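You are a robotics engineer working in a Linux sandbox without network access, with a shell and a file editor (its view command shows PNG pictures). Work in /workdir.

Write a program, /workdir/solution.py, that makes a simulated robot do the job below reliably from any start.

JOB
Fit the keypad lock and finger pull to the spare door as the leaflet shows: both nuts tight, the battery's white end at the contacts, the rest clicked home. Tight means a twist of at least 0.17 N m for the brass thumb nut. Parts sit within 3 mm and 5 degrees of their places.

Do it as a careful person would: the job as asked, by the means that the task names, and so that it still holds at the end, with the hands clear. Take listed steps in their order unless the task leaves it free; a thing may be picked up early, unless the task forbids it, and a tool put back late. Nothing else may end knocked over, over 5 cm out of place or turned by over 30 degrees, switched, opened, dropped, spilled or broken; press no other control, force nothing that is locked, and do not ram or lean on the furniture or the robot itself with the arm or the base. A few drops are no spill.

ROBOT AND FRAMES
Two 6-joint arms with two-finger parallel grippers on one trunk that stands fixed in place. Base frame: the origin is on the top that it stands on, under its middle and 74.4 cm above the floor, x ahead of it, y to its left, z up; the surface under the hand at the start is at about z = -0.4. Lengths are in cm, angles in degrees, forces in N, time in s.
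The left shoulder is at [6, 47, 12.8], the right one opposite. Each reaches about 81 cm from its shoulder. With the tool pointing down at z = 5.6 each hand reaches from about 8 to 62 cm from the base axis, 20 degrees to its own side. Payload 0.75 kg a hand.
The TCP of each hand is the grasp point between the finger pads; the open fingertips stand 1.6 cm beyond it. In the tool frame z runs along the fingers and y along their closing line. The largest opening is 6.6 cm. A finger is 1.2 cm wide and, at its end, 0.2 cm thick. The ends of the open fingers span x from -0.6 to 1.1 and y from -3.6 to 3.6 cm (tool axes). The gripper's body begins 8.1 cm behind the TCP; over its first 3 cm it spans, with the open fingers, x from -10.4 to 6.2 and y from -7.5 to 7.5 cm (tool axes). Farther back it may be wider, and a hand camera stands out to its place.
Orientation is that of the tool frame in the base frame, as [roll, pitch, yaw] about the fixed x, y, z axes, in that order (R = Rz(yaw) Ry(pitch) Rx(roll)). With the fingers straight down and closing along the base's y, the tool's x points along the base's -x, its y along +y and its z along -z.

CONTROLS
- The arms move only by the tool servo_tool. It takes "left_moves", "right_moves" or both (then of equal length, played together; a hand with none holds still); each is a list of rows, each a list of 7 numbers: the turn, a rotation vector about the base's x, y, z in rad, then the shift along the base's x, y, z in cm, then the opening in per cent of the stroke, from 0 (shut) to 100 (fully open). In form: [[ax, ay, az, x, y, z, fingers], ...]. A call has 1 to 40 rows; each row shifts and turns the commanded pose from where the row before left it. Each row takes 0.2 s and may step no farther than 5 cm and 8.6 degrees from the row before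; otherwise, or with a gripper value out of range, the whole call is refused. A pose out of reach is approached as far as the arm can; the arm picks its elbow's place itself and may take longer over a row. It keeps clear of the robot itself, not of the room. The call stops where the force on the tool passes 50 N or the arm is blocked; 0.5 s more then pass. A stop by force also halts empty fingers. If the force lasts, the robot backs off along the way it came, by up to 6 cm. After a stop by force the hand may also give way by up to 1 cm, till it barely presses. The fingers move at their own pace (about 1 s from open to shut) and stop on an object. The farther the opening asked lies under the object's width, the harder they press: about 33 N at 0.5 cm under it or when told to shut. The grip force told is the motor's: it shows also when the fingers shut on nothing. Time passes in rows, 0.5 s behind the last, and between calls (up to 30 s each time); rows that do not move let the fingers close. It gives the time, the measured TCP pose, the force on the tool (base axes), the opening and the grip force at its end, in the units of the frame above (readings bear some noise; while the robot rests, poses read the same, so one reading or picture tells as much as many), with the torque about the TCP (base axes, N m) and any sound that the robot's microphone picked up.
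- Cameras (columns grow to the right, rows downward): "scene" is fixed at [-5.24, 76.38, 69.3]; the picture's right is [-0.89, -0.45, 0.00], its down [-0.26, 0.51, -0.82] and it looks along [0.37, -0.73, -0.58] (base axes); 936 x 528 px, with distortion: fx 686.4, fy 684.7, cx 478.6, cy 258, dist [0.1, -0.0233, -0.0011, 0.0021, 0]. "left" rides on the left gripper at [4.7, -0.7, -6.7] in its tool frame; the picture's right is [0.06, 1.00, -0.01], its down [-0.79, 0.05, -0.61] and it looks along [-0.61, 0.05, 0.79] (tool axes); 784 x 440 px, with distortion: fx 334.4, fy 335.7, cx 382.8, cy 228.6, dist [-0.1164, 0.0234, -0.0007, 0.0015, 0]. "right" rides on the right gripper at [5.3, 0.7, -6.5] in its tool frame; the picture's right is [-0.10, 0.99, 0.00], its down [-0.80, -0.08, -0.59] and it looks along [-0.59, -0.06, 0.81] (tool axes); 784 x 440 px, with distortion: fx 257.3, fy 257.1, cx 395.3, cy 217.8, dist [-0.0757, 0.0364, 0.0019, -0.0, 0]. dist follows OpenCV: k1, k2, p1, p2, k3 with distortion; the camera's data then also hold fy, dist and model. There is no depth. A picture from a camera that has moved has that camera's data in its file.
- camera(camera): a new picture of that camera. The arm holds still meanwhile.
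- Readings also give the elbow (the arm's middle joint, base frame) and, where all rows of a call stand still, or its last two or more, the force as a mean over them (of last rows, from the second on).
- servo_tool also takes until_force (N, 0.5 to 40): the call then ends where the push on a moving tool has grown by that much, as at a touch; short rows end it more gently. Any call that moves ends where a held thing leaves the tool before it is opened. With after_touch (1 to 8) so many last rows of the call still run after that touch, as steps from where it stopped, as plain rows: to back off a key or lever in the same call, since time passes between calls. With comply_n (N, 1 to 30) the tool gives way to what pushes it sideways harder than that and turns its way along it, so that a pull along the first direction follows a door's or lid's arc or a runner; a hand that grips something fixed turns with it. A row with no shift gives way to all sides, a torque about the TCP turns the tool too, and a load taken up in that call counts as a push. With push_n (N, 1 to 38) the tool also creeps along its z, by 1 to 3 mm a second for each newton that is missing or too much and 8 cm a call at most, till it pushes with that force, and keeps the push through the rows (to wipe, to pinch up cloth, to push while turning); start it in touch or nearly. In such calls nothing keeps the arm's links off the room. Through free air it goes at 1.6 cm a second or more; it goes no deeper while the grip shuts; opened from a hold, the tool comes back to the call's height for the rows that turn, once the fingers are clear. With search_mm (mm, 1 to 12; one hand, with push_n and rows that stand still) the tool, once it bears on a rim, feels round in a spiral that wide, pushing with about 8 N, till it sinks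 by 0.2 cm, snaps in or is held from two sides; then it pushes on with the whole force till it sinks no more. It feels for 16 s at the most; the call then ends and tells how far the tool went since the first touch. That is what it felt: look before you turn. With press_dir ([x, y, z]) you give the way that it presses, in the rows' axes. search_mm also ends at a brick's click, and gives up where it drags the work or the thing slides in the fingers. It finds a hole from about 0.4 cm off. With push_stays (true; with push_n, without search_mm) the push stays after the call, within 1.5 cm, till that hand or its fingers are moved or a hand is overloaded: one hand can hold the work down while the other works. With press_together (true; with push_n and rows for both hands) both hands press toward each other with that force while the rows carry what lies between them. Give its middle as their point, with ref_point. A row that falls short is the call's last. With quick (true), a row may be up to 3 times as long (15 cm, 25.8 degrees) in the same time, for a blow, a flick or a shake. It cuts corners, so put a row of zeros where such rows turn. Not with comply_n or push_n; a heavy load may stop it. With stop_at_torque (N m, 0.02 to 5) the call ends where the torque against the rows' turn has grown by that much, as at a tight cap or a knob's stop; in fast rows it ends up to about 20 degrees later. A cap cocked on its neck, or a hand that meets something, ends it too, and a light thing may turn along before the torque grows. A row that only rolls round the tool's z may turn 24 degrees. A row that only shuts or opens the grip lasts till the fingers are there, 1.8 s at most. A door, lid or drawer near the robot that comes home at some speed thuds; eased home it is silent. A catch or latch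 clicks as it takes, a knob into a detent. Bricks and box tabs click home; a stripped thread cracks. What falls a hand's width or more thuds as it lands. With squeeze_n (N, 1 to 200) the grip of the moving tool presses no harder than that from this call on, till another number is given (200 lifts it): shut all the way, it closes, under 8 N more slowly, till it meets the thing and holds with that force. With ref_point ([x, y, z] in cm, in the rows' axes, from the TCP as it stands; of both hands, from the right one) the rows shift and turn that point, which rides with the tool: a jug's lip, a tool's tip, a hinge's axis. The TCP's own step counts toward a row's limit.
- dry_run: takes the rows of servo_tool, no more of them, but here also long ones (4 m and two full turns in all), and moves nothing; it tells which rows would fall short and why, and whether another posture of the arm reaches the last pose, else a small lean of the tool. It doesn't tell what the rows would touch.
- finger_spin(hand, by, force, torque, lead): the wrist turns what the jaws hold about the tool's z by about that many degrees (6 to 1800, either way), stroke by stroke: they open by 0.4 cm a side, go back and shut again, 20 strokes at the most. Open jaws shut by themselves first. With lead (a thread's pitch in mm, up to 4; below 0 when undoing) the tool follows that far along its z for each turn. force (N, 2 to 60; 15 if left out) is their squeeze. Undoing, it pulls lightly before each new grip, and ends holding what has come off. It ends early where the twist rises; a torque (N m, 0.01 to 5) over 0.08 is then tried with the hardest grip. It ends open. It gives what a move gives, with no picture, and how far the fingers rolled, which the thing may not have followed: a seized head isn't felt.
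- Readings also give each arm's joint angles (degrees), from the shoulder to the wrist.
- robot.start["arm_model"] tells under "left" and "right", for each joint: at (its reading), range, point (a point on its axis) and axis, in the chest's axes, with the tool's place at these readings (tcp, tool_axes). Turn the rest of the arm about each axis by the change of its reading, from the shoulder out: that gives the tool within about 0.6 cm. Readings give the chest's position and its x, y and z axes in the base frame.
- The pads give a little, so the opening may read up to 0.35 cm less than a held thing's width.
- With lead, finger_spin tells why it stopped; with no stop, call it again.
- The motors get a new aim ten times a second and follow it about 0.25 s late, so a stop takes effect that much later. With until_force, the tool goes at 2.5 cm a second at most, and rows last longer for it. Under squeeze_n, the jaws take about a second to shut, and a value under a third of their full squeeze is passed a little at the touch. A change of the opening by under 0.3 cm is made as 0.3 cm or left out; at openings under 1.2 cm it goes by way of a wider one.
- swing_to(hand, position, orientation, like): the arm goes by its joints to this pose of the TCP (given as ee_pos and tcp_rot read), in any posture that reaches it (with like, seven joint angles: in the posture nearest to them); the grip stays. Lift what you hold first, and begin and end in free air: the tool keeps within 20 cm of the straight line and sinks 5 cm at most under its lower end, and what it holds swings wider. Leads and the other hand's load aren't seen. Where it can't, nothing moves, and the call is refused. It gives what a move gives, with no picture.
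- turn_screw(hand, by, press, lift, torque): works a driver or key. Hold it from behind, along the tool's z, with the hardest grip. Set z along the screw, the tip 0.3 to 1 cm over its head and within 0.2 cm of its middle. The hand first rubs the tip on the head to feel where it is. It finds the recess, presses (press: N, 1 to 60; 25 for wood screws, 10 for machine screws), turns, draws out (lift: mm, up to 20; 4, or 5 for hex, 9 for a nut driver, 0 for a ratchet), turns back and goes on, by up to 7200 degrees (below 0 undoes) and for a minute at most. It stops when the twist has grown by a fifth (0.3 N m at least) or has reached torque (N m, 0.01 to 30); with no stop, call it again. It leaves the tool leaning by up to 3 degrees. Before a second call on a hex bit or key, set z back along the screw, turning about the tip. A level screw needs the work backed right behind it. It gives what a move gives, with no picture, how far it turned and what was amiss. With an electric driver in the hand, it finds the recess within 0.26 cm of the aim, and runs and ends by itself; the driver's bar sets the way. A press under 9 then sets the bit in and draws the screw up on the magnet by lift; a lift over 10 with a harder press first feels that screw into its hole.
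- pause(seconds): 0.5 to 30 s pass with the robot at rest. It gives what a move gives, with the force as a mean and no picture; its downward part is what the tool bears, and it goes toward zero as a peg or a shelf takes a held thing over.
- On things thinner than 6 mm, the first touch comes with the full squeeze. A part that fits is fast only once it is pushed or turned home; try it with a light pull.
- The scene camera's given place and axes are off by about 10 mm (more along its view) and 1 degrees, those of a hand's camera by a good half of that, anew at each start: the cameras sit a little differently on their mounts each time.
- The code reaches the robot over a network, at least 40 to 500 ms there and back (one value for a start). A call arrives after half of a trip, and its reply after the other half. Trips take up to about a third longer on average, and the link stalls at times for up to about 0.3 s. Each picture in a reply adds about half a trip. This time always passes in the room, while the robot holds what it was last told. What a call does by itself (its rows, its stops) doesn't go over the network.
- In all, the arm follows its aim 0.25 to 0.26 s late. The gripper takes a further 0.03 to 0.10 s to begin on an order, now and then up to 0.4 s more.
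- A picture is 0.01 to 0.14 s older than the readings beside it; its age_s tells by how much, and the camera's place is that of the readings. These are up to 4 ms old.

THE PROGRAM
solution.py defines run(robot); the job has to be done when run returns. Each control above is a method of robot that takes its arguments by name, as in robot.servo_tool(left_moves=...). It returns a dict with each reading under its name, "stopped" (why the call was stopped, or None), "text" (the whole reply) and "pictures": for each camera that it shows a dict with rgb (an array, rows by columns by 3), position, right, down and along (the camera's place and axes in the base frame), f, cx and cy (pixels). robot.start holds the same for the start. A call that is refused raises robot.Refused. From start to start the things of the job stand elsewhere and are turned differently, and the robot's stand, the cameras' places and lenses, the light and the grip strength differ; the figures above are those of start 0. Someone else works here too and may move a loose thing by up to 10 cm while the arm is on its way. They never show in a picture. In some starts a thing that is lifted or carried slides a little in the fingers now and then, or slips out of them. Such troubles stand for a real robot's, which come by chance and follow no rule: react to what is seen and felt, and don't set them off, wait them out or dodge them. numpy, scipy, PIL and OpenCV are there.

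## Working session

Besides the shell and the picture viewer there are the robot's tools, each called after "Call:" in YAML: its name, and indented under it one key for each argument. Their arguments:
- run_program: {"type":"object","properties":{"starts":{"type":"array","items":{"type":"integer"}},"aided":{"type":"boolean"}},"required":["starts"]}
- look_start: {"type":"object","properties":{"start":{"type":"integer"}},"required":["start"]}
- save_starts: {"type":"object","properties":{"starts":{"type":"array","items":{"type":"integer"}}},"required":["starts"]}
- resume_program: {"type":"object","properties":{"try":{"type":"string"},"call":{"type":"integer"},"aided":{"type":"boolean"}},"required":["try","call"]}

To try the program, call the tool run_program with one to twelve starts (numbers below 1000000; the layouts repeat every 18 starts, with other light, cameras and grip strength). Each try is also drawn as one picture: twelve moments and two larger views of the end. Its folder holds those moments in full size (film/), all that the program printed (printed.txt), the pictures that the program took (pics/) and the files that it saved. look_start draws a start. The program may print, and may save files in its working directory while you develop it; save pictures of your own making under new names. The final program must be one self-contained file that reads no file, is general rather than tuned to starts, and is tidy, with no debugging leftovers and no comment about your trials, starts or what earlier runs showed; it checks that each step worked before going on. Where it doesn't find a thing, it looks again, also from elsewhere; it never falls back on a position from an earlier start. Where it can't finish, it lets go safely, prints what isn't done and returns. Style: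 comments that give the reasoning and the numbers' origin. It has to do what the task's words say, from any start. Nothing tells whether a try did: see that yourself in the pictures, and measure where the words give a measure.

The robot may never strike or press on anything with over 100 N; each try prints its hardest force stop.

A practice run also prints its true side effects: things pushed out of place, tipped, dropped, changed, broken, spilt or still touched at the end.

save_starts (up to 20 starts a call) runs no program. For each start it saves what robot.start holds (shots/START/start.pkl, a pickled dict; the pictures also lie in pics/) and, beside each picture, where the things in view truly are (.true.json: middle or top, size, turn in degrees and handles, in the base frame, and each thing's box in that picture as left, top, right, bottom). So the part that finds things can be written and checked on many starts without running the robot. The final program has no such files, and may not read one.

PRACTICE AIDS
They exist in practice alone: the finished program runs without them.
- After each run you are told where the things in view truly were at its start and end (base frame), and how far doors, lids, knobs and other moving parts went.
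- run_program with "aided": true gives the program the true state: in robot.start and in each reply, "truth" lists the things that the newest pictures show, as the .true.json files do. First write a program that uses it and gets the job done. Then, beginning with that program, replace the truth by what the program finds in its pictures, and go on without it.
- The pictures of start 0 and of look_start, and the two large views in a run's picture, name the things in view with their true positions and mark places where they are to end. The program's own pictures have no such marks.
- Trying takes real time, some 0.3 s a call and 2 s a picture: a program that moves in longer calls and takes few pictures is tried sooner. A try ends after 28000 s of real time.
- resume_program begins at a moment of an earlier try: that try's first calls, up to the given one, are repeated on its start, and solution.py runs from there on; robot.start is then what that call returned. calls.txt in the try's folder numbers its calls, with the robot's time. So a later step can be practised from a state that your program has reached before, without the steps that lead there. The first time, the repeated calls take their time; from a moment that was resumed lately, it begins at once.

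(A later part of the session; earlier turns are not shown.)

View /workdir/runs/002_start1/pics/000_scene.png

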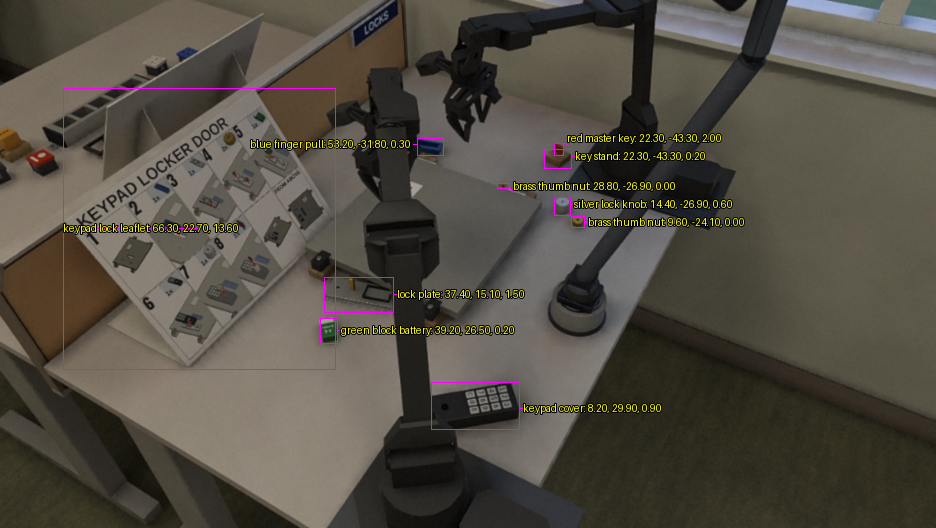

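View /workdir/runs/002_start1/pics/000_left.png

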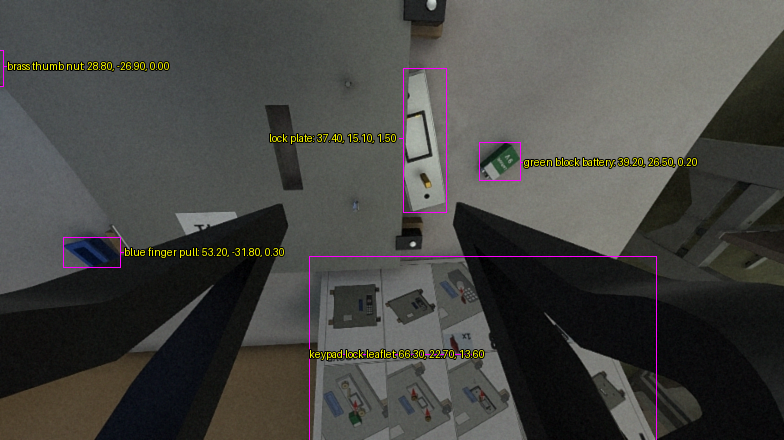

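View /workdir/runs/002_start1/pics/000_right.png

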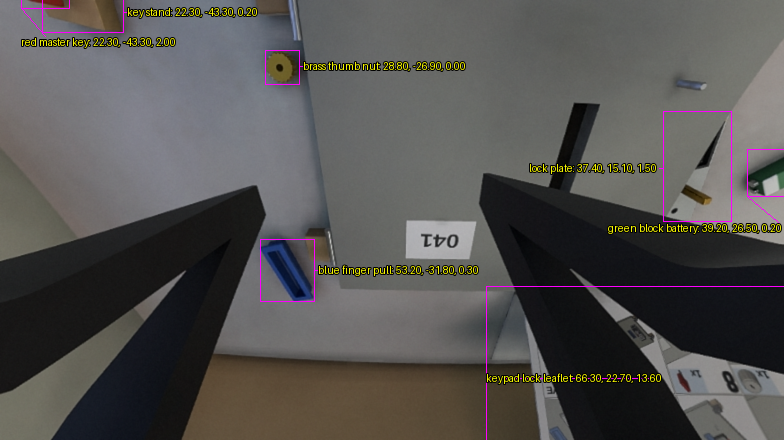

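```bash
cd /workdir; mkdir -p dev; python3 - <<'E'
import json,pickle,numpy as np,cv2
for s in range(18):
    d=pickle.load(open(f'shots/{s}/start.pkl','rb'))
    t=json.load(open(f'shots/{s}/pics/000_scene.true.json'))['things']
    print(s,'L',d['left_ee_pos'],'R',d['right_ee_pos'],'scene',d['pictures']['scene']['position'],d['pictures']['scene']['along'],[ (d['pictures'][c]['f'],d['pictures'][c]['rgb'].shape) for c in ('scene','left','right')], d['chest position'], d['arm_model']['left']['point'][0], d['arm_model']['right']['point'][0])
    for x in t: print('    ',x['name'],x['centre'],x['size'],x['yaw'],x['tilt'],x['foot_top_z'])
for c in ('scene','left','right'):
    ims=[cv2.resize(pickle.load(open(f'shots/{s}/start.pkl','rb'))['pictures'][c]['rgb'][:,:,::-1],(624,352)) for s in range(18)]
    for k in range(2):
        cv2.imwrite(f'dev/all_{c}{k}.png',np.vstack([np.hstack(ims[9*k+3*r:9*k+3*r+3]) for r in range(3)]))
E
```

```text
0 L [39.57, 47.16, 27.22] R [30.77, -28.34, 27.93] scene [-5.24 76.38 69.3 ] [ 0.3683 -0.7298 -0.5761] [(686.4, (528, 936, 3)), (334.4, (440, 784, 3)), (257.3, (440, 784, 3))] [-0.02, 0.0, 12.8] [6.0, 47.0, -4.8] [6.0, -47.0, -4.8]
     lock plate [16.9, 31.3, 1.8] [5.6, 17.4, 4.4] -61.0 0 [-0.4, 4.0]
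     blue finger pull [64.1, -20.5, 0.6] [3.2, 10.2, 2.0] -114.0 0 [-0.4, 1.6]
     brass thumb nut [43.7, -30.5, 0.3] [2.5, 2.5, 1.4] -1.0 0 [-0.4, 1.0]
     brass thumb nut [33.1, 27.3, 0.3] [2.5, 2.5, 1.4] -107.0 0 [-0.4, 1.0]
     green block battery [33.2, -35.2, 0.5] [2.6, 4.8, 1.8] -122.0 0 [-0.4, 1.4]
     keypad cover [2.9, 12.4, 1.2] [5.6, 17.4, 3.1] 103.0 0 [-0.4, 2.7]
     silver lock knob [21.4, -27.4, 0.9] [3.2, 3.2, 2.5] -69.0 0 [-0.4, 2.1]
     red master key [45.3, -37.5, 2.3] [0.6, 2.4, 3.9] -71.0 0 [0.3, 4.2]
     keypad lock leaflet [58.6, 32.6, 13.1] [42.7, 19.6, 27.0] -75.0 0 [-0.4, 26.6]
     key stand [45.3, -37.5, 0.5] [4.4, 4.4, 1.8] -67.0 0 [-0.4, 1.4]
1 L [34.19, 8.58, 24.46] R [31.21, -16.42, 22.61] scene [-23.44  90.38 103.47] [ 0.3499 -0.6253 -0.6976] [(709.4, (528, 936, 3)), (237.9, (440, 784, 3)), (280.3, (440, 784, 3))] [-0.01, 0.0, 12.8] [6.0, 47.0, -4.8] [6.0, -47.0, -4.8]
     lock plate [37.4, 15.1, 1.5] [5.6, 17.4, 4.4] 105.0 0 [-0.7, 3.7]
     blue finger pull [53.2, -31.8, 0.3] [3.2, 10.2, 2.0] -78.0 0 [-0.7, 1.3]
     brass thumb nut [9.6, -24.1, 0.0] [2.5, 2.5, 1.4] 8.0 0 [-0.7, 0.7]
     brass thumb nut [28.8, -26.9, 0.0] [2.5, 2.5, 1.4] 20.0 0 [-0.7, 0.7]
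     green block battery [39.2, 26.5, 0.2] [2.6, 4.8, 1.8] -137.0 0 [-0.7, 1.1]
     keypad cover [8.2, 29.9, 0.9] [5.6, 17.4, 3.1] 130.0 0 [-0.7, 2.4]
     silver lock knob [14.4, -26.9, 0.6] [3.2, 3.2, 2.5] -179.0 0 [-0.7, 1.8]
     red master key [22.3, -43.3, 2.0] [0.6, 2.4, 3.9] 77.0 0 [0.0, 3.9]
     key stand [22.3, -43.3, 0.2] [4.4, 4.4, 1.8] -103.0 0 [-0.7, 1.1]
     keypad lock leaflet [66.3, 22.7, 13.6] [45.0, 20.7, 28.5] -91.0 0 [-0.7, 27.8]
2 L [34.88, 5.09, 22.58] R [28.82, -20.54, 31.68] scene [21.14 56.73 93.32] [ 0.0349 -0.5779 -0.8154] [(538.2, (528, 936, 3)), (236.2, (440, 784, 3)), (293.5, (440, 784, 3))] [-0.01, 0.01, 12.8] [6.0, 47.0, -4.8] [6.0, -47.0, -4.8]
     lock plate [34.3, 3.2, 1.7] [5.6, 17.4, 4.4] -45.0 0 [-0.5, 3.9]
     blue finger pull [38.6, -36.8, 0.5] [3.2, 10.2, 2.0] -64.0 0 [-0.5, 1.5]
     brass thumb nut [6.8, -15.1, 0.2] [2.5, 2.5, 1.4] -98.0 0 [-0.5, 0.9]
     brass thumb nut [10.3, -22.0, 0.2] [2.5, 2.5, 1.4] 147.0 0 [-0.5, 0.9]
     green block battery [22.0, -36.9, 0.4] [2.6, 4.8, 1.8] 81.0 0 [-0.5, 1.3]
     keypad cover [36.5, 23.8, 1.1] [5.6, 17.4, 3.1] -47.0 0 [-0.5, 2.6]
     silver lock knob [52.6, 23.1, 0.8] [3.2, 3.2, 2.5] 144.0 0 [-0.5, 2.0]
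     red master key [12.1, -34.8, 2.2] [0.6, 2.4, 3.9] 63.0 0 [0.2, 4.1]
     keypad lock leaflet [64.9, 5.2, 13.2] [43.4, 19.9, 27.4] -107.0 0 [-0.5, 27.0]
     key stand [12.1, -34.8, 0.4] [4.4, 4.4, 1.8] -117.0 0 [-0.5, 1.3]
3 L [32.33, 14.14, 22.36] R [31.75, -15.12, 22.42] scene [ -9.37  84.32 106.32] [ 0.296  -0.6164 -0.7297] [(695.5, (528, 936, 3)), (250.8, (440, 784, 3)), (275.6, (440, 784, 3))] [0.0, 0.0, 12.82] [6.0, 47.0, -4.8] [6.0, -47.0, -4.8]
     lock plate [30.3, 18.4, 1.4] [5.6, 17.4, 4.4] -112.0 0 [-0.8, 3.6]
     blue finger pull [36.1, -23.2, 0.2] [3.2, 10.2, 2.0] 36.0 0 [-0.8, 1.2]
     brass thumb nut [38.4, 29.9, -0.1] [2.5, 2.5, 1.4] 31.0 0 [-0.8, 0.6]
     brass thumb nut [20.6, -29.5, -0.1] [2.5, 2.5, 1.4] -79.0 0 [-0.8, 0.6]
     green block battery [12.3, -27.8, 0.1] [2.6, 4.8, 1.8] 99.0 0 [-0.8, 0.9]
     keypad cover [20.9, 30.9, 0.7] [5.6, 17.4, 3.1] -100.0 0 [-0.8, 2.3]
     silver lock knob [27.4, -23.2, 0.4] [3.2, 3.2, 2.5] 105.0 0 [-0.8, 1.7]
     red master key [22.5, -39.5, 1.8] [0.6, 2.4, 3.9] 85.0 0 [-0.1, 3.8]
     keypad lock leaflet [61.6, 16.9, 12.2] [41.3, 19.0, 26.1] -88.0 0 [-0.8, 25.3]
     key stand [22.5, -39.5, 0.1] [4.4, 4.4, 1.8] -95.0 0 [-0.8, 1.0]
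4 L [32.7, 26.16, 28.18] R [28.46, -3.5, 22.11] scene [-25.34  74.99 124.37] [ 0.336  -0.4481 -0.8284] [(709.4, (528, 936, 3)), (319.4, (440, 784, 3)), (267.5, (440, 784, 3))] [0.02, -0.0, 12.8] [6.0, 47.0, -4.8] [6.0, -47.0, -4.8]
     lock plate [3.3, 30.0, 1.3] [5.6, 17.4, 4.4] 71.0 0 [-0.9, 3.5]
     blue finger pull [33.8, -32.7, 0.1] [3.2, 10.2, 2.0] -142.0 0 [-0.9, 1.1]
     brass thumb nut [16.9, -26.1, -0.2] [2.5, 2.5, 1.4] -14.0 0 [-0.9, 0.5]
     brass thumb nut [33.4, -18.4, -0.2] [2.5, 2.5, 1.4] -9.0 0 [-0.9, 0.5]
     green block battery [42.5, 33.7, -0.1] [2.6, 4.8, 1.8] -15.0 0 [-0.9, 0.8]
     keypad cover [31.4, 49.0, 0.6] [5.6, 17.4, 3.1] 30.0 0 [-0.9, 2.2]
     silver lock knob [12.1, -12.8, 0.3] [3.2, 3.2, 2.5] -113.0 0 [-0.9, 1.6]
     red master key [20.8, -31.8, 1.7] [0.6, 2.4, 3.9] 97.0 0 [-0.2, 3.7]
     keypad lock leaflet [60.2, 32.0, 11.8] [40.3, 18.5, 25.5] -87.0 0 [-0.9, 24.6]
     key stand [20.8, -31.8, 0.0] [4.4, 4.4, 1.8] -83.0 0 [-0.9, 0.9]
5 L [33.76, 24.74, 26.25] R [33.35, -11.33, 26.21] scene [-24.34  99.98 152.78] [ 0.2755 -0.4926 -0.8255] [(702.4, (528, 936, 3)), (311.0, (440, 784, 3)), (304.6, (440, 784, 3))] [-0.01, 0.01, 12.8] [6.0, 47.0, -4.8] [6.0, -47.0, -4.8]
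     lock plate [30.2, 33.4, 1.4] [5.6, 17.4, 4.4] -141.0 0 [-0.8, 3.6]
     blue finger pull [48.2, -17.2, 0.2] [3.2, 10.2, 2.0] -115.0 0 [-0.8, 1.2]
     brass thumb nut [17.9, -18.0, -0.1] [2.5, 2.5, 1.4] 38.0 0 [-0.8, 0.6]
     brass thumb nut [16.9, -8.5, -0.1] [2.5, 2.5, 1.4] -40.0 0 [-0.8, 0.6]
     green block battery [46.6, 35.1, 0.1] [2.6, 4.8, 1.8] 117.0 0 [-0.8, 1.0]
     keypad cover [30.0, 50.5, 0.8] [5.6, 17.4, 3.1] 80.0 0 [-0.8, 2.3]
     silver lock knob [37.5, -32.7, 0.5] [3.2, 3.2, 2.5] -139.0 0 [-0.8, 1.7]
     red master key [31.4, -27.0, 1.9] [0.6, 2.4, 3.9] 102.0 0 [-0.1, 3.8]
     key stand [31.4, -27.0, 0.1] [4.4, 4.4, 1.8] -78.0 0 [-0.8, 1.0]
     keypad lock leaflet [64.3, 29.7, 13.3] [44.6, 20.5, 28.2] -85.0 0 [-0.8, 27.4]
6 L [28.73, -0.24, 22.31] R [26.9, -23.06, 32.78] scene [ -9.17  91.41 103.86] [ 0.2235 -0.6992 -0.6791] [(716.5, (528, 936, 3)), (279.2, (440, 784, 3)), (245.5, (440, 784, 3))] [-0.01, -0.0, 12.8] [6.0, 47.0, -4.8] [6.0, -47.0, -4.8]
     lock plate [35.5, 7.6, 1.5] [5.6, 17.4, 4.4] 130.0 0 [-0.7, 3.7]
     blue finger pull [35.5, -50.4, 0.3] [3.2, 10.2, 2.0] -7.0 0 [-0.7, 1.3]
     brass thumb nut [4.6, -18.4, 0.0] [2.5, 2.5, 1.4] 93.0 0 [-0.7, 0.7]
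     brass thumb nut [15.5, -29.5, 0.0] [2.5, 2.5, 1.4] 38.0 0 [-0.7, 0.7]
     green block battery [55.1, 12.1, 0.2] [2.6, 4.8, 1.8] 16.0 0 [-0.7, 1.1]
     keypad cover [40.5, 27.6, 0.9] [5.6, 17.4, 3.1] 26.0 0 [-0.7, 2.4]
     silver lock knob [20.0, -45.3, 0.6] [3.2, 3.2, 2.5] -48.0 0 [-0.7, 1.8]
     red master key [28.8, -40.3, 2.0] [0.6, 2.4, 3.9] 90.0 0 [0.0, 3.9]
     key stand [28.8, -40.3, 0.2] [4.4, 4.4, 1.8] -90.0 0 [-0.7, 1.1]
     keypad lock leaflet [67.8, -2.3, 12.8] [42.7, 19.6, 27.0] -100.0 0 [-0.7, 26.3]
7 L [33.96, 9.77, 26.15] R [31.21, -16.28, 23.19] scene [-3.25 73.14 79.03] [ 0.2508 -0.6846 -0.6844] [(528.8, (528, 936, 3)), (313.9, (440, 784, 3)), (297.7, (440, 784, 3))] [0.0, 0.01, 12.79] [6.0, 47.0, -4.8] [6.0, -47.0, -4.8]
     lock plate [38.8, 14.2, 2.2] [5.6, 17.4, 4.4] 41.0 0 [0.0, 4.4]
     blue finger pull [33.0, -32.0, 1.0] [3.2, 10.2, 2.0] -144.0 0 [0.0, 2.0]
     brass thumb nut [4.6, -19.3, 0.7] [2.5, 2.5, 1.4] -79.0 0 [0.0, 1.4]
     brass thumb nut [14.9, -33.7, 0.7] [2.5, 2.5, 1.4] 77.0 0 [0.0, 1.4]
     green block battery [25.8, -41.9, 0.9] [2.6, 4.8, 1.8] -27.0 0 [0.0, 1.8]
     keypad cover [33.3, 36.1, 1.6] [5.6, 17.4, 3.1] -39.0 0 [0.0, 3.1]
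     silver lock knob [46.3, 30.9, 1.3] [3.2, 3.2, 2.5] 122.0 0 [0.0, 2.5]
     red master key [41.8, -43.0, 2.7] [0.6, 2.4, 3.9] 92.0 0 [0.7, 4.6]
     key stand [41.8, -43.0, 0.9] [4.4, 4.4, 1.8] -88.0 0 [0.0, 1.8]
     keypad lock leaflet [65.1, 17.3, 13.2] [41.7, 19.1, 26.3] -90.0 0 [0.0, 26.3]
8 L [30.11, 18.64, 25.65] R [33.32, -11.12, 23.12] scene [20.84 61.35 95.81] [ 0.0382 -0.5455 -0.8372] [(694.2, (528, 936, 3)), (320.6, (440, 784, 3)), (232.1, (440, 784, 3))] [0.01, 0.01, 12.8] [6.0, 47.0, -4.8] [6.0, -47.0, -4.8]
     lock plate [39.3, 25.0, 2.2] [5.6, 17.4, 4.4] -101.0 0 [0.0, 4.4]
     blue finger pull [32.2, -25.1, 1.0] [3.2, 10.2, 2.0] -91.0 0 [0.0, 2.0]
     brass thumb nut [2.2, -17.8, 0.7] [2.5, 2.5, 1.4] 104.0 0 [0.0, 1.4]
     brass thumb nut [14.0, -25.9, 0.7] [2.5, 2.5, 1.4] 22.0 0 [0.0, 1.4]
     green block battery [11.7, -15.0, 0.8] [2.6, 4.8, 1.8] 0.0 0 [0.0, 1.7]
     keypad cover [19.9, 30.3, 1.5] [5.6, 17.4, 3.1] -35.0 0 [0.0, 3.1]
     silver lock knob [51.0, 33.6, 1.2] [3.2, 3.2, 2.5] 10.0 0 [0.0, 2.5]
     red master key [32.5, -40.7, 2.6] [0.6, 2.4, 3.9] 91.0 0 [0.7, 4.6]
     key stand [32.5, -40.7, 0.9] [4.4, 4.4, 1.8] -94.0 0 [0.0, 1.8]
     keypad lock leaflet [70.5, 13.5, 13.6] [43.1, 19.7, 27.2] -97.0 0 [0.0, 27.2]
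9 L [28.77, 0.96, 23.07] R [36.03, -29.34, 23.33] scene [ 2.78 50.18 86.11] [ 0.2802 -0.5415 -0.7926] [(530.3, (528, 936, 3)), (244.1, (440, 784, 3)), (282.9, (440, 784, 3))] [-0.0, -0.0, 12.8] [6.0, 47.0, -4.8] [6.0, -47.0, -4.8]
     lock plate [36.9, 7.3, 2.2] [5.6, 17.4, 4.4] 155.0 0 [0.0, 4.4]
     blue finger pull [40.6, -43.1, 1.0] [3.2, 10.2, 2.0] 153.0 0 [0.0, 2.0]
     brass thumb nut [58.1, 14.5, 0.7] [2.5, 2.5, 1.4] -59.0 0 [0.0, 1.4]
     brass thumb nut [9.2, -26.3, 0.7] [2.5, 2.5, 1.4] 114.0 0 [0.0, 1.4]
     green block battery [29.3, -29.1, 0.9] [2.6, 4.8, 1.8] -30.0 0 [0.0, 1.7]
     keypad cover [27.9, 27.4, 1.5] [5.6, 17.4, 3.1] -103.0 0 [0.0, 3.1]
     silver lock knob [19.2, -46.7, 1.2] [3.2, 3.2, 2.5] 23.0 0 [0.0, 2.5]
     red master key [29.1, -40.3, 2.6] [0.6, 2.4, 3.9] 121.0 0 [0.7, 4.6]
     key stand [29.1, -40.3, 0.9] [4.4, 4.4, 1.8] -61.0 0 [0.0, 1.8]
10 L [30.83, 17.43, 28.76] R [33.63, -10.11, 22.41] scene [-27.18  23.66  84.35] [ 0.5299 -0.3111 -0.7889] [(654.4, (528, 936, 3)), (304.9, (440, 784, 3)), (284.3, (440, 784, 3))] [-0.01, -0.01, 12.81] [6.0, 47.0, -4.8] [6.0, -47.0, -4.8]
     lock plate [27.5, 20.3, 1.5] [5.6, 17.4, 4.4] -132.0 0 [-0.7, 3.7]
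     blue finger pull [39.8, -27.7, 0.3] [3.2, 10.2, 2.0] 129.0 0 [-0.7, 1.3]
     brass thumb nut [15.1, -14.8, 0.0] [2.5, 2.5, 1.4] 157.0 0 [-0.7, 0.7]
     brass thumb nut [27.2, -29.5, 0.0] [2.5, 2.5, 1.4] -110.0 0 [-0.7, 0.7]
     green block battery [42.1, 18.5, 0.2] [2.6, 4.8, 1.8] 0.0 0 [-0.7, 1.0]
     keypad cover [24.7, 33.6, 0.8] [5.6, 17.4, 3.1] 79.0 0 [-0.7, 2.4]
     silver lock knob [16.2, -0.2, 0.5] [3.2, 3.2, 2.5] 119.0 0 [-0.7, 1.8]
     red master key [34.1, -38.6, 1.9] [0.6, 2.4, 3.9] 107.0 0 [0.0, 3.9]
     key stand [34.1, -38.6, 0.2] [4.4, 4.4, 1.8] -73.0 0 [-0.7, 1.1]
     keypad lock leaflet [62.2, 19.4, 12.5] [41.9, 19.2, 26.4] -72.0 0 [-0.7, 25.7]
11 L [34.08, 8.97, 22.87] R [30.72, -17.34, 22.97] scene [-12.13  52.03  95.83] [ 0.3803 -0.4786 -0.7914] [(723.7, (528, 936, 3)), (271.1, (440, 784, 3)), (260.4, (440, 784, 3))] [-0.0, -0.0, 12.81] [6.0, 47.0, -4.8] [6.0, -47.0, -4.8]
     lock plate [27.4, 23.8, 1.9] [5.6, 17.4, 4.4] -117.0 0 [-0.3, 4.1]
     blue finger pull [30.9, -26.3, 0.7] [3.2, 10.2, 2.0] -53.0 0 [-0.3, 1.7]
     brass thumb nut [21.8, -34.9, 0.4] [2.5, 2.5, 1.4] -30.0 0 [-0.3, 1.1]
     brass thumb nut [16.8, -36.7, 0.4] [2.5, 2.5, 1.4] 158.0 0 [-0.3, 1.1]
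     green block battery [47.9, 22.1, 0.6] [2.6, 4.8, 1.8] 99.0 0 [-0.3, 1.5]
     keypad cover [42.6, 31.4, 1.3] [5.6, 17.4, 3.1] -105.0 0 [-0.3, 2.8]
     silver lock knob [10.3, -17.2, 1.0] [3.2, 3.2, 2.5] -107.0 0 [-0.3, 2.2]
     red master key [35.3, -39.4, 2.4] [0.6, 2.4, 3.9] 109.0 0 [0.4, 4.3]
     key stand [35.3, -39.4, 0.6] [4.4, 4.4, 1.8] -65.0 0 [-0.3, 1.5]
     keypad lock leaflet [68.0, 24.0, 12.4] [40.0, 18.3, 25.3] -91.0 0 [-0.3, 25.0]
12 L [36.68, 30.76, 27.39] R [34.54, -6.17, 22.3] scene [-40.01 126.43 137.08] [ 0.3306 -0.6359 -0.6974] [(716.5, (528, 936, 3)), (257.3, (440, 784, 3)), (236.3, (440, 784, 3))] [-0.01, 0.01, 12.8] [6.0, 47.0, -4.8] [6.0, -47.0, -4.8]
     lock plate [33.6, 28.5, 1.4] [5.6, 17.4, 4.4] 11.0 0 [-0.8, 3.6]
     blue finger pull [51.1, -24.3, 0.2] [3.2, 10.2, 2.0] 56.0 0 [-0.8, 1.2]
     brass thumb nut [9.7, -13.9, -0.1] [2.5, 2.5, 1.4] 50.0 0 [-0.8, 0.6]
     brass thumb nut [35.7, -26.8, -0.1] [2.5, 2.5, 1.4] 147.0 0 [-0.8, 0.6]
     green block battery [33.9, -16.7, 0.1] [2.6, 4.8, 1.8] -23.0 0 [-0.8, 0.9]
     keypad cover [40.5, 51.6, 0.7] [5.6, 17.4, 3.1] -62.0 0 [-0.8, 2.3]
     silver lock knob [45.8, 32.6, 0.4] [3.2, 3.2, 2.5] 163.0 0 [-0.8, 1.7]
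     red master key [23.4, -32.1, 1.8] [0.6, 2.4, 3.9] 132.0 0 [-0.1, 3.8]
     key stand [23.4, -32.1, 0.1] [4.4, 4.4, 1.8] -48.0 0 [-0.8, 1.0]
     keypad lock leaflet [65.5, 16.6, 13.4] [45.2, 20.7, 28.5] -87.0 0 [-0.8, 27.7]
13 L [33.02, 12.52, 22.58] R [26.77, -10.44, 27.35] scene [-18.27  77.44 120.29] [ 0.3276 -0.4962 -0.804 ] [(709.4, (528, 936, 3)), (317.2, (440, 784, 3)), (321.6, (440, 784, 3))] [0.01, -0.01, 12.79] [6.0, 47.0, -4.8] [6.0, -47.0, -4.8]
     lock plate [35.0, 24.1, 1.6] [5.6, 17.4, 4.4] 22.0 0 [-0.6, 3.8]
     blue finger pull [40.4, -38.3, 0.4] [3.2, 10.2, 2.0] 22.0 0 [-0.6, 1.4]
     brass thumb nut [20.2, -19.4, 0.1] [2.5, 2.5, 1.4] 154.0 0 [-0.6, 0.8]
     brass thumb nut [35.5, -31.2, 0.1] [2.5, 2.5, 1.4] 25.0 0 [-0.6, 0.8]
     green block battery [36.2, -22.7, 0.2] [2.6, 4.8, 1.8] 166.0 0 [-0.6, 1.1]
     keypad cover [43.2, 44.0, 0.9] [5.6, 17.4, 3.1] -147.0 0 [-0.6, 2.5]
     silver lock knob [53.6, 23.1, 0.6] [3.2, 3.2, 2.5] -125.0 0 [-0.6, 1.9]
     red master key [26.8, -40.6, 2.0] [0.6, 2.4, 3.9] 72.0 0 [0.1, 4.0]
     key stand [26.8, -40.6, 0.3] [4.4, 4.4, 1.8] -108.0 0 [-0.6, 1.2]
     keypad lock leaflet [72.2, 10.0, 13.3] [44.2, 20.3, 27.9] -99.0 0 [-0.6, 27.3]
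14 L [33.78, 10.09, 23.0] R [32.37, -13.8, 23.13] scene [-35.14  74.92  96.34] [ 0.508  -0.56   -0.6545] [(716.5, (528, 936, 3)), (262.5, (440, 784, 3)), (241.5, (440, 784, 3))] [-0.01, 0.02, 12.8] [6.0, 47.0, -4.8] [6.0, -47.0, -4.8]
     lock plate [37.9, 25.7, 2.1] [5.6, 17.4, 4.4] 152.0 0 [-0.1, 4.3]
     blue finger pull [37.7, -27.4, 0.9] [3.2, 10.2, 2.0] -32.0 0 [-0.1, 1.9]
     brass thumb nut [29.7, -38.5, 0.6] [2.5, 2.5, 1.4] -154.0 0 [-0.1, 1.3]
     brass thumb nut [16.1, -27.0, 0.6] [2.5, 2.5, 1.4] 180.0 0 [-0.1, 1.3]
     green block battery [26.6, -26.9, 0.8] [2.6, 4.8, 1.8] -171.0 0 [-0.1, 1.7]
     keypad cover [17.0, 33.3, 1.5] [5.6, 17.4, 3.1] 95.0 0 [-0.1, 3.0]
     silver lock knob [47.5, 25.4, 1.2] [3.2, 3.2, 2.5] -78.0 0 [-0.1, 2.4]
     red master key [42.8, -40.7, 2.6] [0.6, 2.4, 3.9] 46.0 0 [0.6, 4.5]
     key stand [42.8, -40.7, 0.8] [4.4, 4.4, 1.8] -134.0 0 [-0.1, 1.7]
     keypad lock leaflet [69.3, 18.9, 13.7] [43.7, 20.0, 27.6] -91.0 0 [-0.1, 27.5]
15 L [28.69, 1.94, 22.38] R [35.92, -34.9, 28.32] scene [-18.56  79.37  68.8 ] [ 0.4511 -0.7052 -0.5471] [(700.5, (528, 936, 3)), (305.5, (440, 784, 3)), (250.6, (440, 784, 3))] [-0.0, -0.01, 12.77] [6.0, 47.0, -4.8] [6.0, -47.0, -4.8]
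     lock plate [45.9, 44.1, 1.5] [5.6, 17.4, 4.4] 177.0 0 [-0.7, 3.7]
     blue finger pull [35.7, -27.6, 0.3] [3.2, 10.2, 2.0] 76.0 0 [-0.7, 1.3]
     brass thumb nut [13.7, -16.3, 0.0] [2.5, 2.5, 1.4] 178.0 0 [-0.7, 0.7]
     brass thumb nut [48.4, 27.4, 0.0] [2.5, 2.5, 1.4] 25.0 0 [-0.7, 0.7]
     green block battery [33.7, -36.6, 0.2] [2.6, 4.8, 1.8] -154.0 0 [-0.7, 1.1]
     keypad cover [36.8, 17.3, 0.9] [5.6, 17.4, 3.1] -90.0 0 [-0.7, 2.4]
     silver lock knob [38.5, -40.2, 0.6] [3.2, 3.2, 2.5] 146.0 0 [-0.7, 1.8]
     red master key [44.2, -44.1, 2.0] [0.6, 2.4, 3.9] 120.0 0 [0.0, 3.9]
     key stand [44.2, -44.1, 0.2] [4.4, 4.4, 1.8] -60.0 0 [-0.7, 1.1]
     keypad lock leaflet [67.3, 9.9, 12.7] [42.3, 19.4, 26.7] -89.0 0 [-0.7, 26.0]
16 L [27.61, 8.43, 27.47] R [31.43, -15.98, 23.08] scene [-14.67 124.24 124.94] [ 0.2685 -0.7003 -0.6614] [(695.5, (528, 936, 3)), (319.2, (440, 784, 3)), (290.9, (440, 784, 3))] [0.0, -0.01, 12.8] [6.0, 47.0, -4.8] [6.0, -47.0, -4.8]
     lock plate [39.1, 8.9, 2.0] [5.6, 17.4, 4.4] -90.0 0 [-0.2, 4.2]
     blue finger pull [57.4, -24.6, 0.8] [3.2, 10.2, 2.0] -56.0 0 [-0.2, 1.8]
     brass thumb nut [22.4, -17.3, 0.5] [2.5, 2.5, 1.4] 133.0 0 [-0.2, 1.2]
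     brass thumb nut [23.8, -24.5, 0.5] [2.5, 2.5, 1.4] -62.0 0 [-0.2, 1.2]
     green block battery [49.4, 32.7, 0.7] [2.6, 4.8, 1.8] 123.0 0 [-0.2, 1.6]
     keypad cover [34.2, 33.5, 1.4] [5.6, 17.4, 3.1] 110.0 0 [-0.2, 2.9]
     silver lock knob [22.6, -35.3, 1.1] [3.2, 3.2, 2.5] -129.0 0 [-0.2, 2.3]
     red master key [38.7, -32.0, 2.5] [0.6, 2.4, 3.9] 125.0 0 [0.5, 4.4]
     key stand [38.7, -32.0, 0.7] [4.4, 4.4, 1.8] -55.0 0 [-0.2, 1.6]
17 L [34.42, 7.82, 23.06] R [32.24, -14.28, 23.21] scene [-40.06  62.97 105.82] [ 0.4973 -0.4483 -0.7428] [(709.4, (528, 936, 3)), (294.9, (440, 784, 3)), (279.5, (440, 784, 3))] [0.01, -0.01, 12.81] [6.0, 47.0, -4.8] [6.0, -47.0, -4.8]
     lock plate [20.5, 22.0, 2.2] [5.6, 17.4, 4.4] -84.0 0 [0.0, 4.4]
     blue finger pull [49.2, -24.0, 1.0] [3.2, 10.2, 2.0] 83.0 0 [0.0, 2.0]
     brass thumb nut [28.1, -29.1, 0.7] [2.5, 2.5, 1.4] 39.0 0 [0.0, 1.4]
     brass thumb nut [21.4, -27.1, 0.7] [2.5, 2.5, 1.4] -126.0 0 [0.0, 1.4]
     green block battery [33.3, 18.7, 0.9] [2.6, 4.8, 1.8] -1.0 0 [0.0, 1.7]
     keypad cover [15.8, 35.2, 1.5] [5.6, 17.4, 3.1] -63.0 0 [0.0, 3.1]
     silver lock knob [32.8, -25.0, 1.2] [3.2, 3.2, 2.5] 148.0 0 [0.0, 2.5]
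     red master key [41.8, -42.1, 2.6] [0.6, 2.4, 3.9] 110.0 0 [0.7, 4.6]
     keypad lock leaflet [59.5, 28.0, 13.0] [41.1, 18.8, 25.9] -75.0 0 [0.0, 25.9]
     key stand [41.8, -42.1, 0.9] [4.4, 4.4, 1.8] -70.0 0 [0.0, 1.8]
```

View /workdir/dev/all_scene0.png

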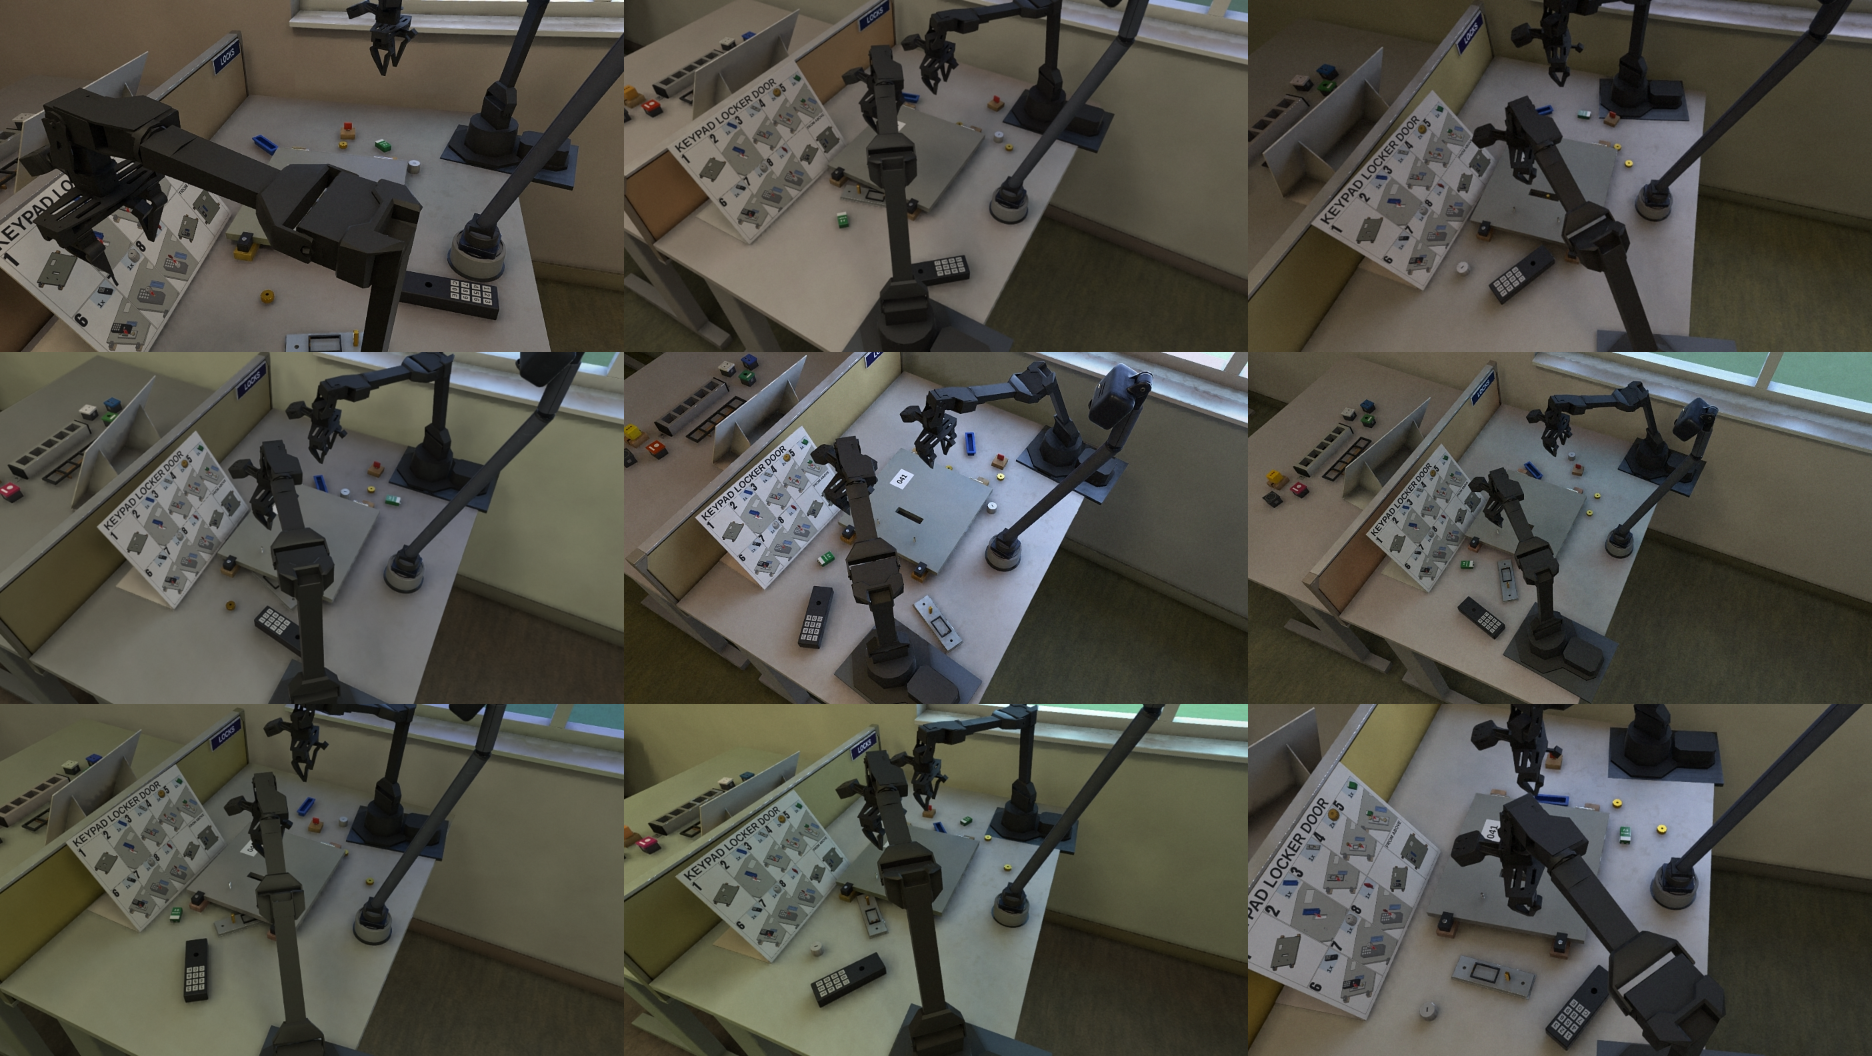

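View /workdir/dev/all_scene1.png

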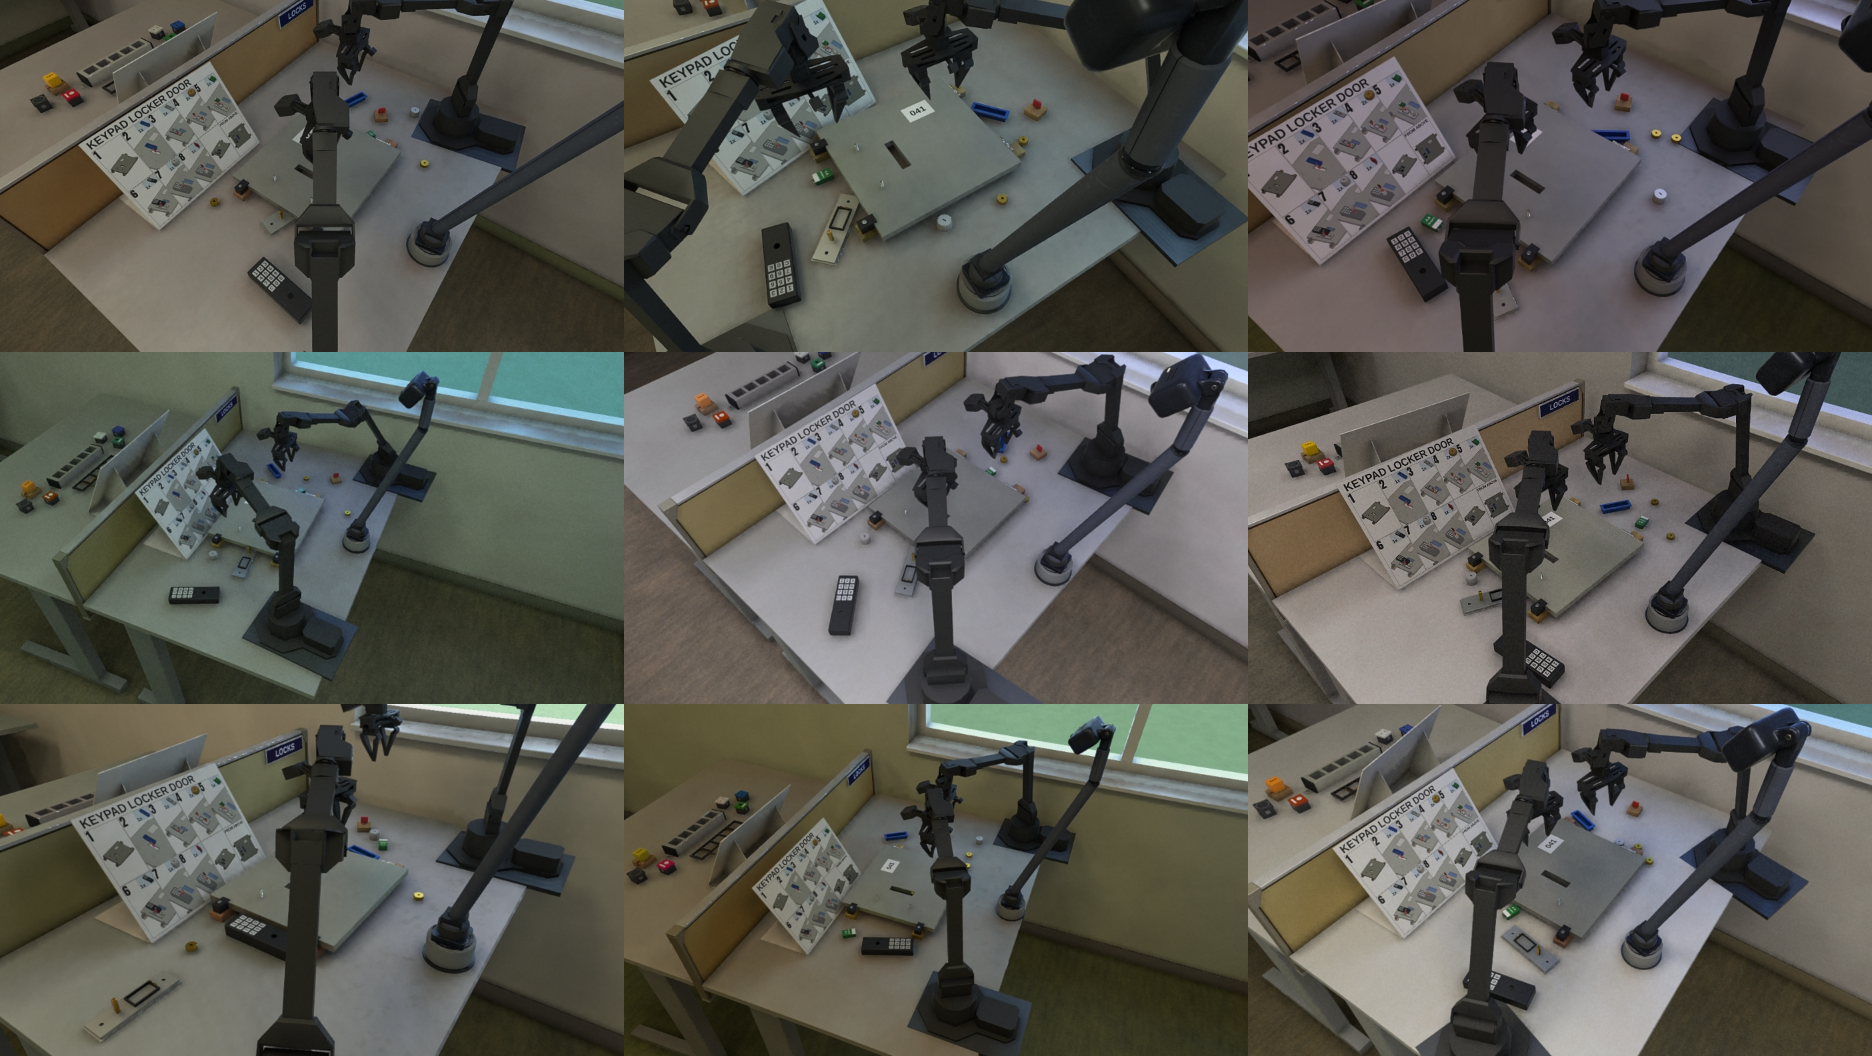

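```bash
cd /workdir
cat > solution.py <<'E'
import numpy as np, pickle
from scipy.spatial.transform import Rotation as Rot
def Rof(r): return Rot.from_euler('xyz',r,degrees=True).as_matrix()
DOWN=np.diag([-1.,1,-1])
def Rz(a): return Rot.from_euler('z',a,degrees=True).as_matrix()
def Ry(a): return Rot.from_euler('y',a,degrees=True).as_matrix()
def run(robot):
    st=robot.start
    cmd={h:[np.array(st[h+'_ee_pos']),Rof(st[h+'_tcp_rot'])] for h in('left','right')}
    T={t['name']:t for t in st['truth']} if isinstance(st['truth'],list) else {t['name']:t for t in st['truth']['things']}
    print(st['truth'])
    def go(h,p,R,g=100):
        p0,R0=cmd[h]; dp=np.array(p)-p0; rv=Rot.from_matrix(R@R0.T).as_rotvec()
        n=int(max(np.linalg.norm(dp)/3,np.degrees(np.linalg.norm(rv))/6))+1
        rows=[list(rv/n)+list(dp/n)+[g]]*n
        r=robot.servo_tool(**{h+'_moves':rows})
        cmd[h]=[np.array(p,float),R]
        print(h,'cmd',np.round(p,2),Rot.from_matrix(R).as_euler('xyz',degrees=True).round(1),'got',r[h+'_ee_pos'],r[h+'_tcp_rot'],r['stopped'],r[h+'_wrist_force'],list(r['pictures']))
        return r
    L=T['keypad lock leaflet']; c=np.array(L['centre']); yaw=L['yaw']+90
    f=Rz(yaw)@[1,0,0]; s=Rz(yaw)@[0,1,0]
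    for k,(a,z,b) in enumerate([(15,26,10),(7,26,10),(0,26,10),(-8,26,10),(-16,26,10),(-16,15,17),(-8,15,17),(0,15,17),(8,15,17),(16,15,17)]):
        p=c-f*b+s*a; p[2]=z
        r=go('left',p,Rz(yaw)@Ry(-35))
        if k==0: print(r['text']); print(r.keys())
        r=robot.camera(camera='left')
        if k==0: print(r['text']); print(r.keys())
E
```

```text
(no output)
```

Call:
run_program:
  starts: [4]
  aided: true

```text
start 4: the program ran to its end; ended at 19 s after 20 calls; force stops 0; side effects: none; picture: runs/003_start4/film.png
truly, at the start (base frame, cm): lock plate middle [3.3, 30.0, 1.3], turned 71.0 degrees; blue finger pull middle [33.8, -32.7, 0.1], turned -142.0 degrees; brass thumb nut middle [16.9, -26.1, -0.2], turned -14.0 degrees; brass thumb nut middle [33.4, -18.4, -0.2], turned -9.0 degrees; green block battery middle [42.5, 33.7, -0.1], turned -15.0 degrees; keypad cover middle [31.4, 49.0, 0.6], turned 30.0 degrees; silver lock knob middle [12.1, -12.8, 0.3], turned -113.0 degrees; red master key middle [20.8, -31.8, 1.7], turned 97.0 degrees; keypad lock leaflet middle [60.2, 32.0, 11.8], turned -87.0 degrees; key stand middle [20.8, -31.8, 0.0], turned -83.0 degrees
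truly, at the end (base frame, cm): lock plate middle [3.3, 30.0, 1.3], turned 71.0 degrees; blue finger pull middle [33.8, -32.7, 0.1], turned -142.0 degrees; brass thumb nut middle [16.9, -26.1, -0.2], turned -14.0 degrees; brass thumb nut middle [33.4, -18.4, -0.2], turned -9.0 degrees; green block battery middle [42.5, 33.7, -0.1], turned -15.0 degrees; keypad cover middle [31.4, 49.0, 0.6], turned 30.0 degrees; silver lock knob middle [12.1, -12.8, 0.3], turned -113.0 degrees; red master key middle [20.8, -31.8, 1.7], turned 97.0 degrees; key stand middle [20.8, -31.8, 0.0], turned -83.0 degrees; keypad lock leaflet middle [60.2, 32.0, 11.8], turned -87.0 degrees
27.64]
left_tcp_rot: [179.8, -29.0, -179.1]
left_wrist_force: [-7.2, 1.3, -3.8]
left_moment: [0.03, -0.09, 0.05]
left_gripper_width: 6.59
left_grip_force: 0.0
left_joint angles: [23.0, 14.6, 0.0, 66.2, 13.7, 125.4, 29.1]
left_elbow: [18.31, 41.79, 40.27]
left hand out of reach, approached as far as the arm can: row 6 (row 6: joint 5 at its end (1 is at the shoulder); short by 1.0 cm and 6.0 degrees)
right_ee_pos: [28.55, -3.51, 22.11]
right_tcp_rot: [-178.8, -0.5, -179.4]
right_wrist_force: [1.6, 2.9, 0.6]
right_moment: [-0.02, 0.04, 0.03]
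right_gripper_width: 6.59
right_grip_force: 0.1
right_joint angles: [62.7, 29.8, 0.0, 48.2, -0.1, 103.3, 62.0]
right_elbow: [15.21, -29.21, 35.9]
left joints allow a turn about the tool's z of: [200.0, -140.0]
chest position: [0.02, -0.0, 12.8]
chest axes: [[1.0, 0.0, 0.0], [0.0, 1.0, 0.0], [0.0, 0.0, 1.0]]
dict_keys(['stopped', 'text', 't', 'left_ee_pos', 'left_tcp_rot', 'left_wrist_force', 'left_moment', 'left_gripper_width', 'left_grip_force', 'left_joint angles', 'left_elbow', 'left hand out of reach, approached as far as the arm can', 'right_ee_pos', 'right_tcp_rot', 'right_wrist_force', 'right_moment', 'right_gripper_width', 'right_grip_force', 'right_joint angles', 'right_elbow', "left joints allow a turn about the tool's z of", 'chest position', 'chest axes', 'truth', 'pictures'])
taken
dict_keys(['stopped', 'text', 'taken', 'truth', 'pictures'])
left cmd [49.85 38.47 26.  ] [  0. -35.   3.] got [35.9, 26.04, 27.47] [-179.8, -28.9, -179.5] None [-7.1, 4.1, -3.5] []
left cmd [50.21 31.48 26.  ] [  0. -35.   3.] got [36.12, 24.86, 27.34] [-179.7, -28.7, -179.4] None [-6.8, 4.6, -4.6] []
left cmd [50.63 23.49 26.  ] [  0. -35.   3.] got [35.94, 22.2, 27.14] [-179.5, -28.5, -179.6] None [-6.7, 4.4, -4.3] []
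left cmd [51.05 15.5  26.  ] [  0. -35.   3.] got [36.11, 20.48, 26.85] [-179.3, -28.3, -179.6] None [-6.4, 3.4, -3.5] []
left cmd [44.06 15.13 15.  ] [  0. -35.   3.] got [28.98, 19.97, 15.73] [-179.7, -28.5, -178.9] None [6.5, -4.9, 0.8] []
left cmd [43.64 23.12 15.  ] [  0. -35.   3.] got [28.51, 27.72, 16.29] [-179.0, -28.4, -179.4] None [4.6, -2.7, -0.6] []
left cmd [43.22 31.11 15.  ] [  0. -35.   3.] got [28.11, 36.0, 16.41] [-178.6, -28.2, -179.6] None [5.1, -2.2, 0.1] []
left cmd [42.8 39.1 15. ] [  0. -35.   3.] got [27.9, 43.9, 16.23] [-178.3, -28.2, -179.8] None [4.0, -1.5, 0.2] []
left cmd [42.39 47.09 15.  ] [  0. -35.   3.] got [27.05, 51.57, 16.2] [-177.9, -28.6, -179.9] None [-2.0, -1.3, -3.1] []
```

```bash
cd /workdir; python3 - <<'E'
s=open('solution.py').read()
i=s.index("    for k,(a,z,b)")
s=s[:i].replace("    print(st['truth'])\n","")+'''    up=f*0.59+np.array([0,0,0.81]); n=-f*0.81+np.array([0,0,0.59])
    for k,(a,v) in enumerate([(12,4),(4,4),(-2,4),(-8,4),(-15,4),(-15,-7),(-8,-7),(0,-7),(8,-7),(15,-7)]):
        p=c+n*5+s*a+up*v
        r=go('left',p,Rz(yaw)@Ry(-20)@DOWN)
        r=robot.camera(camera='left')
'''
open('solution.py','w').write(s)
E
```

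```text
(no output)
```

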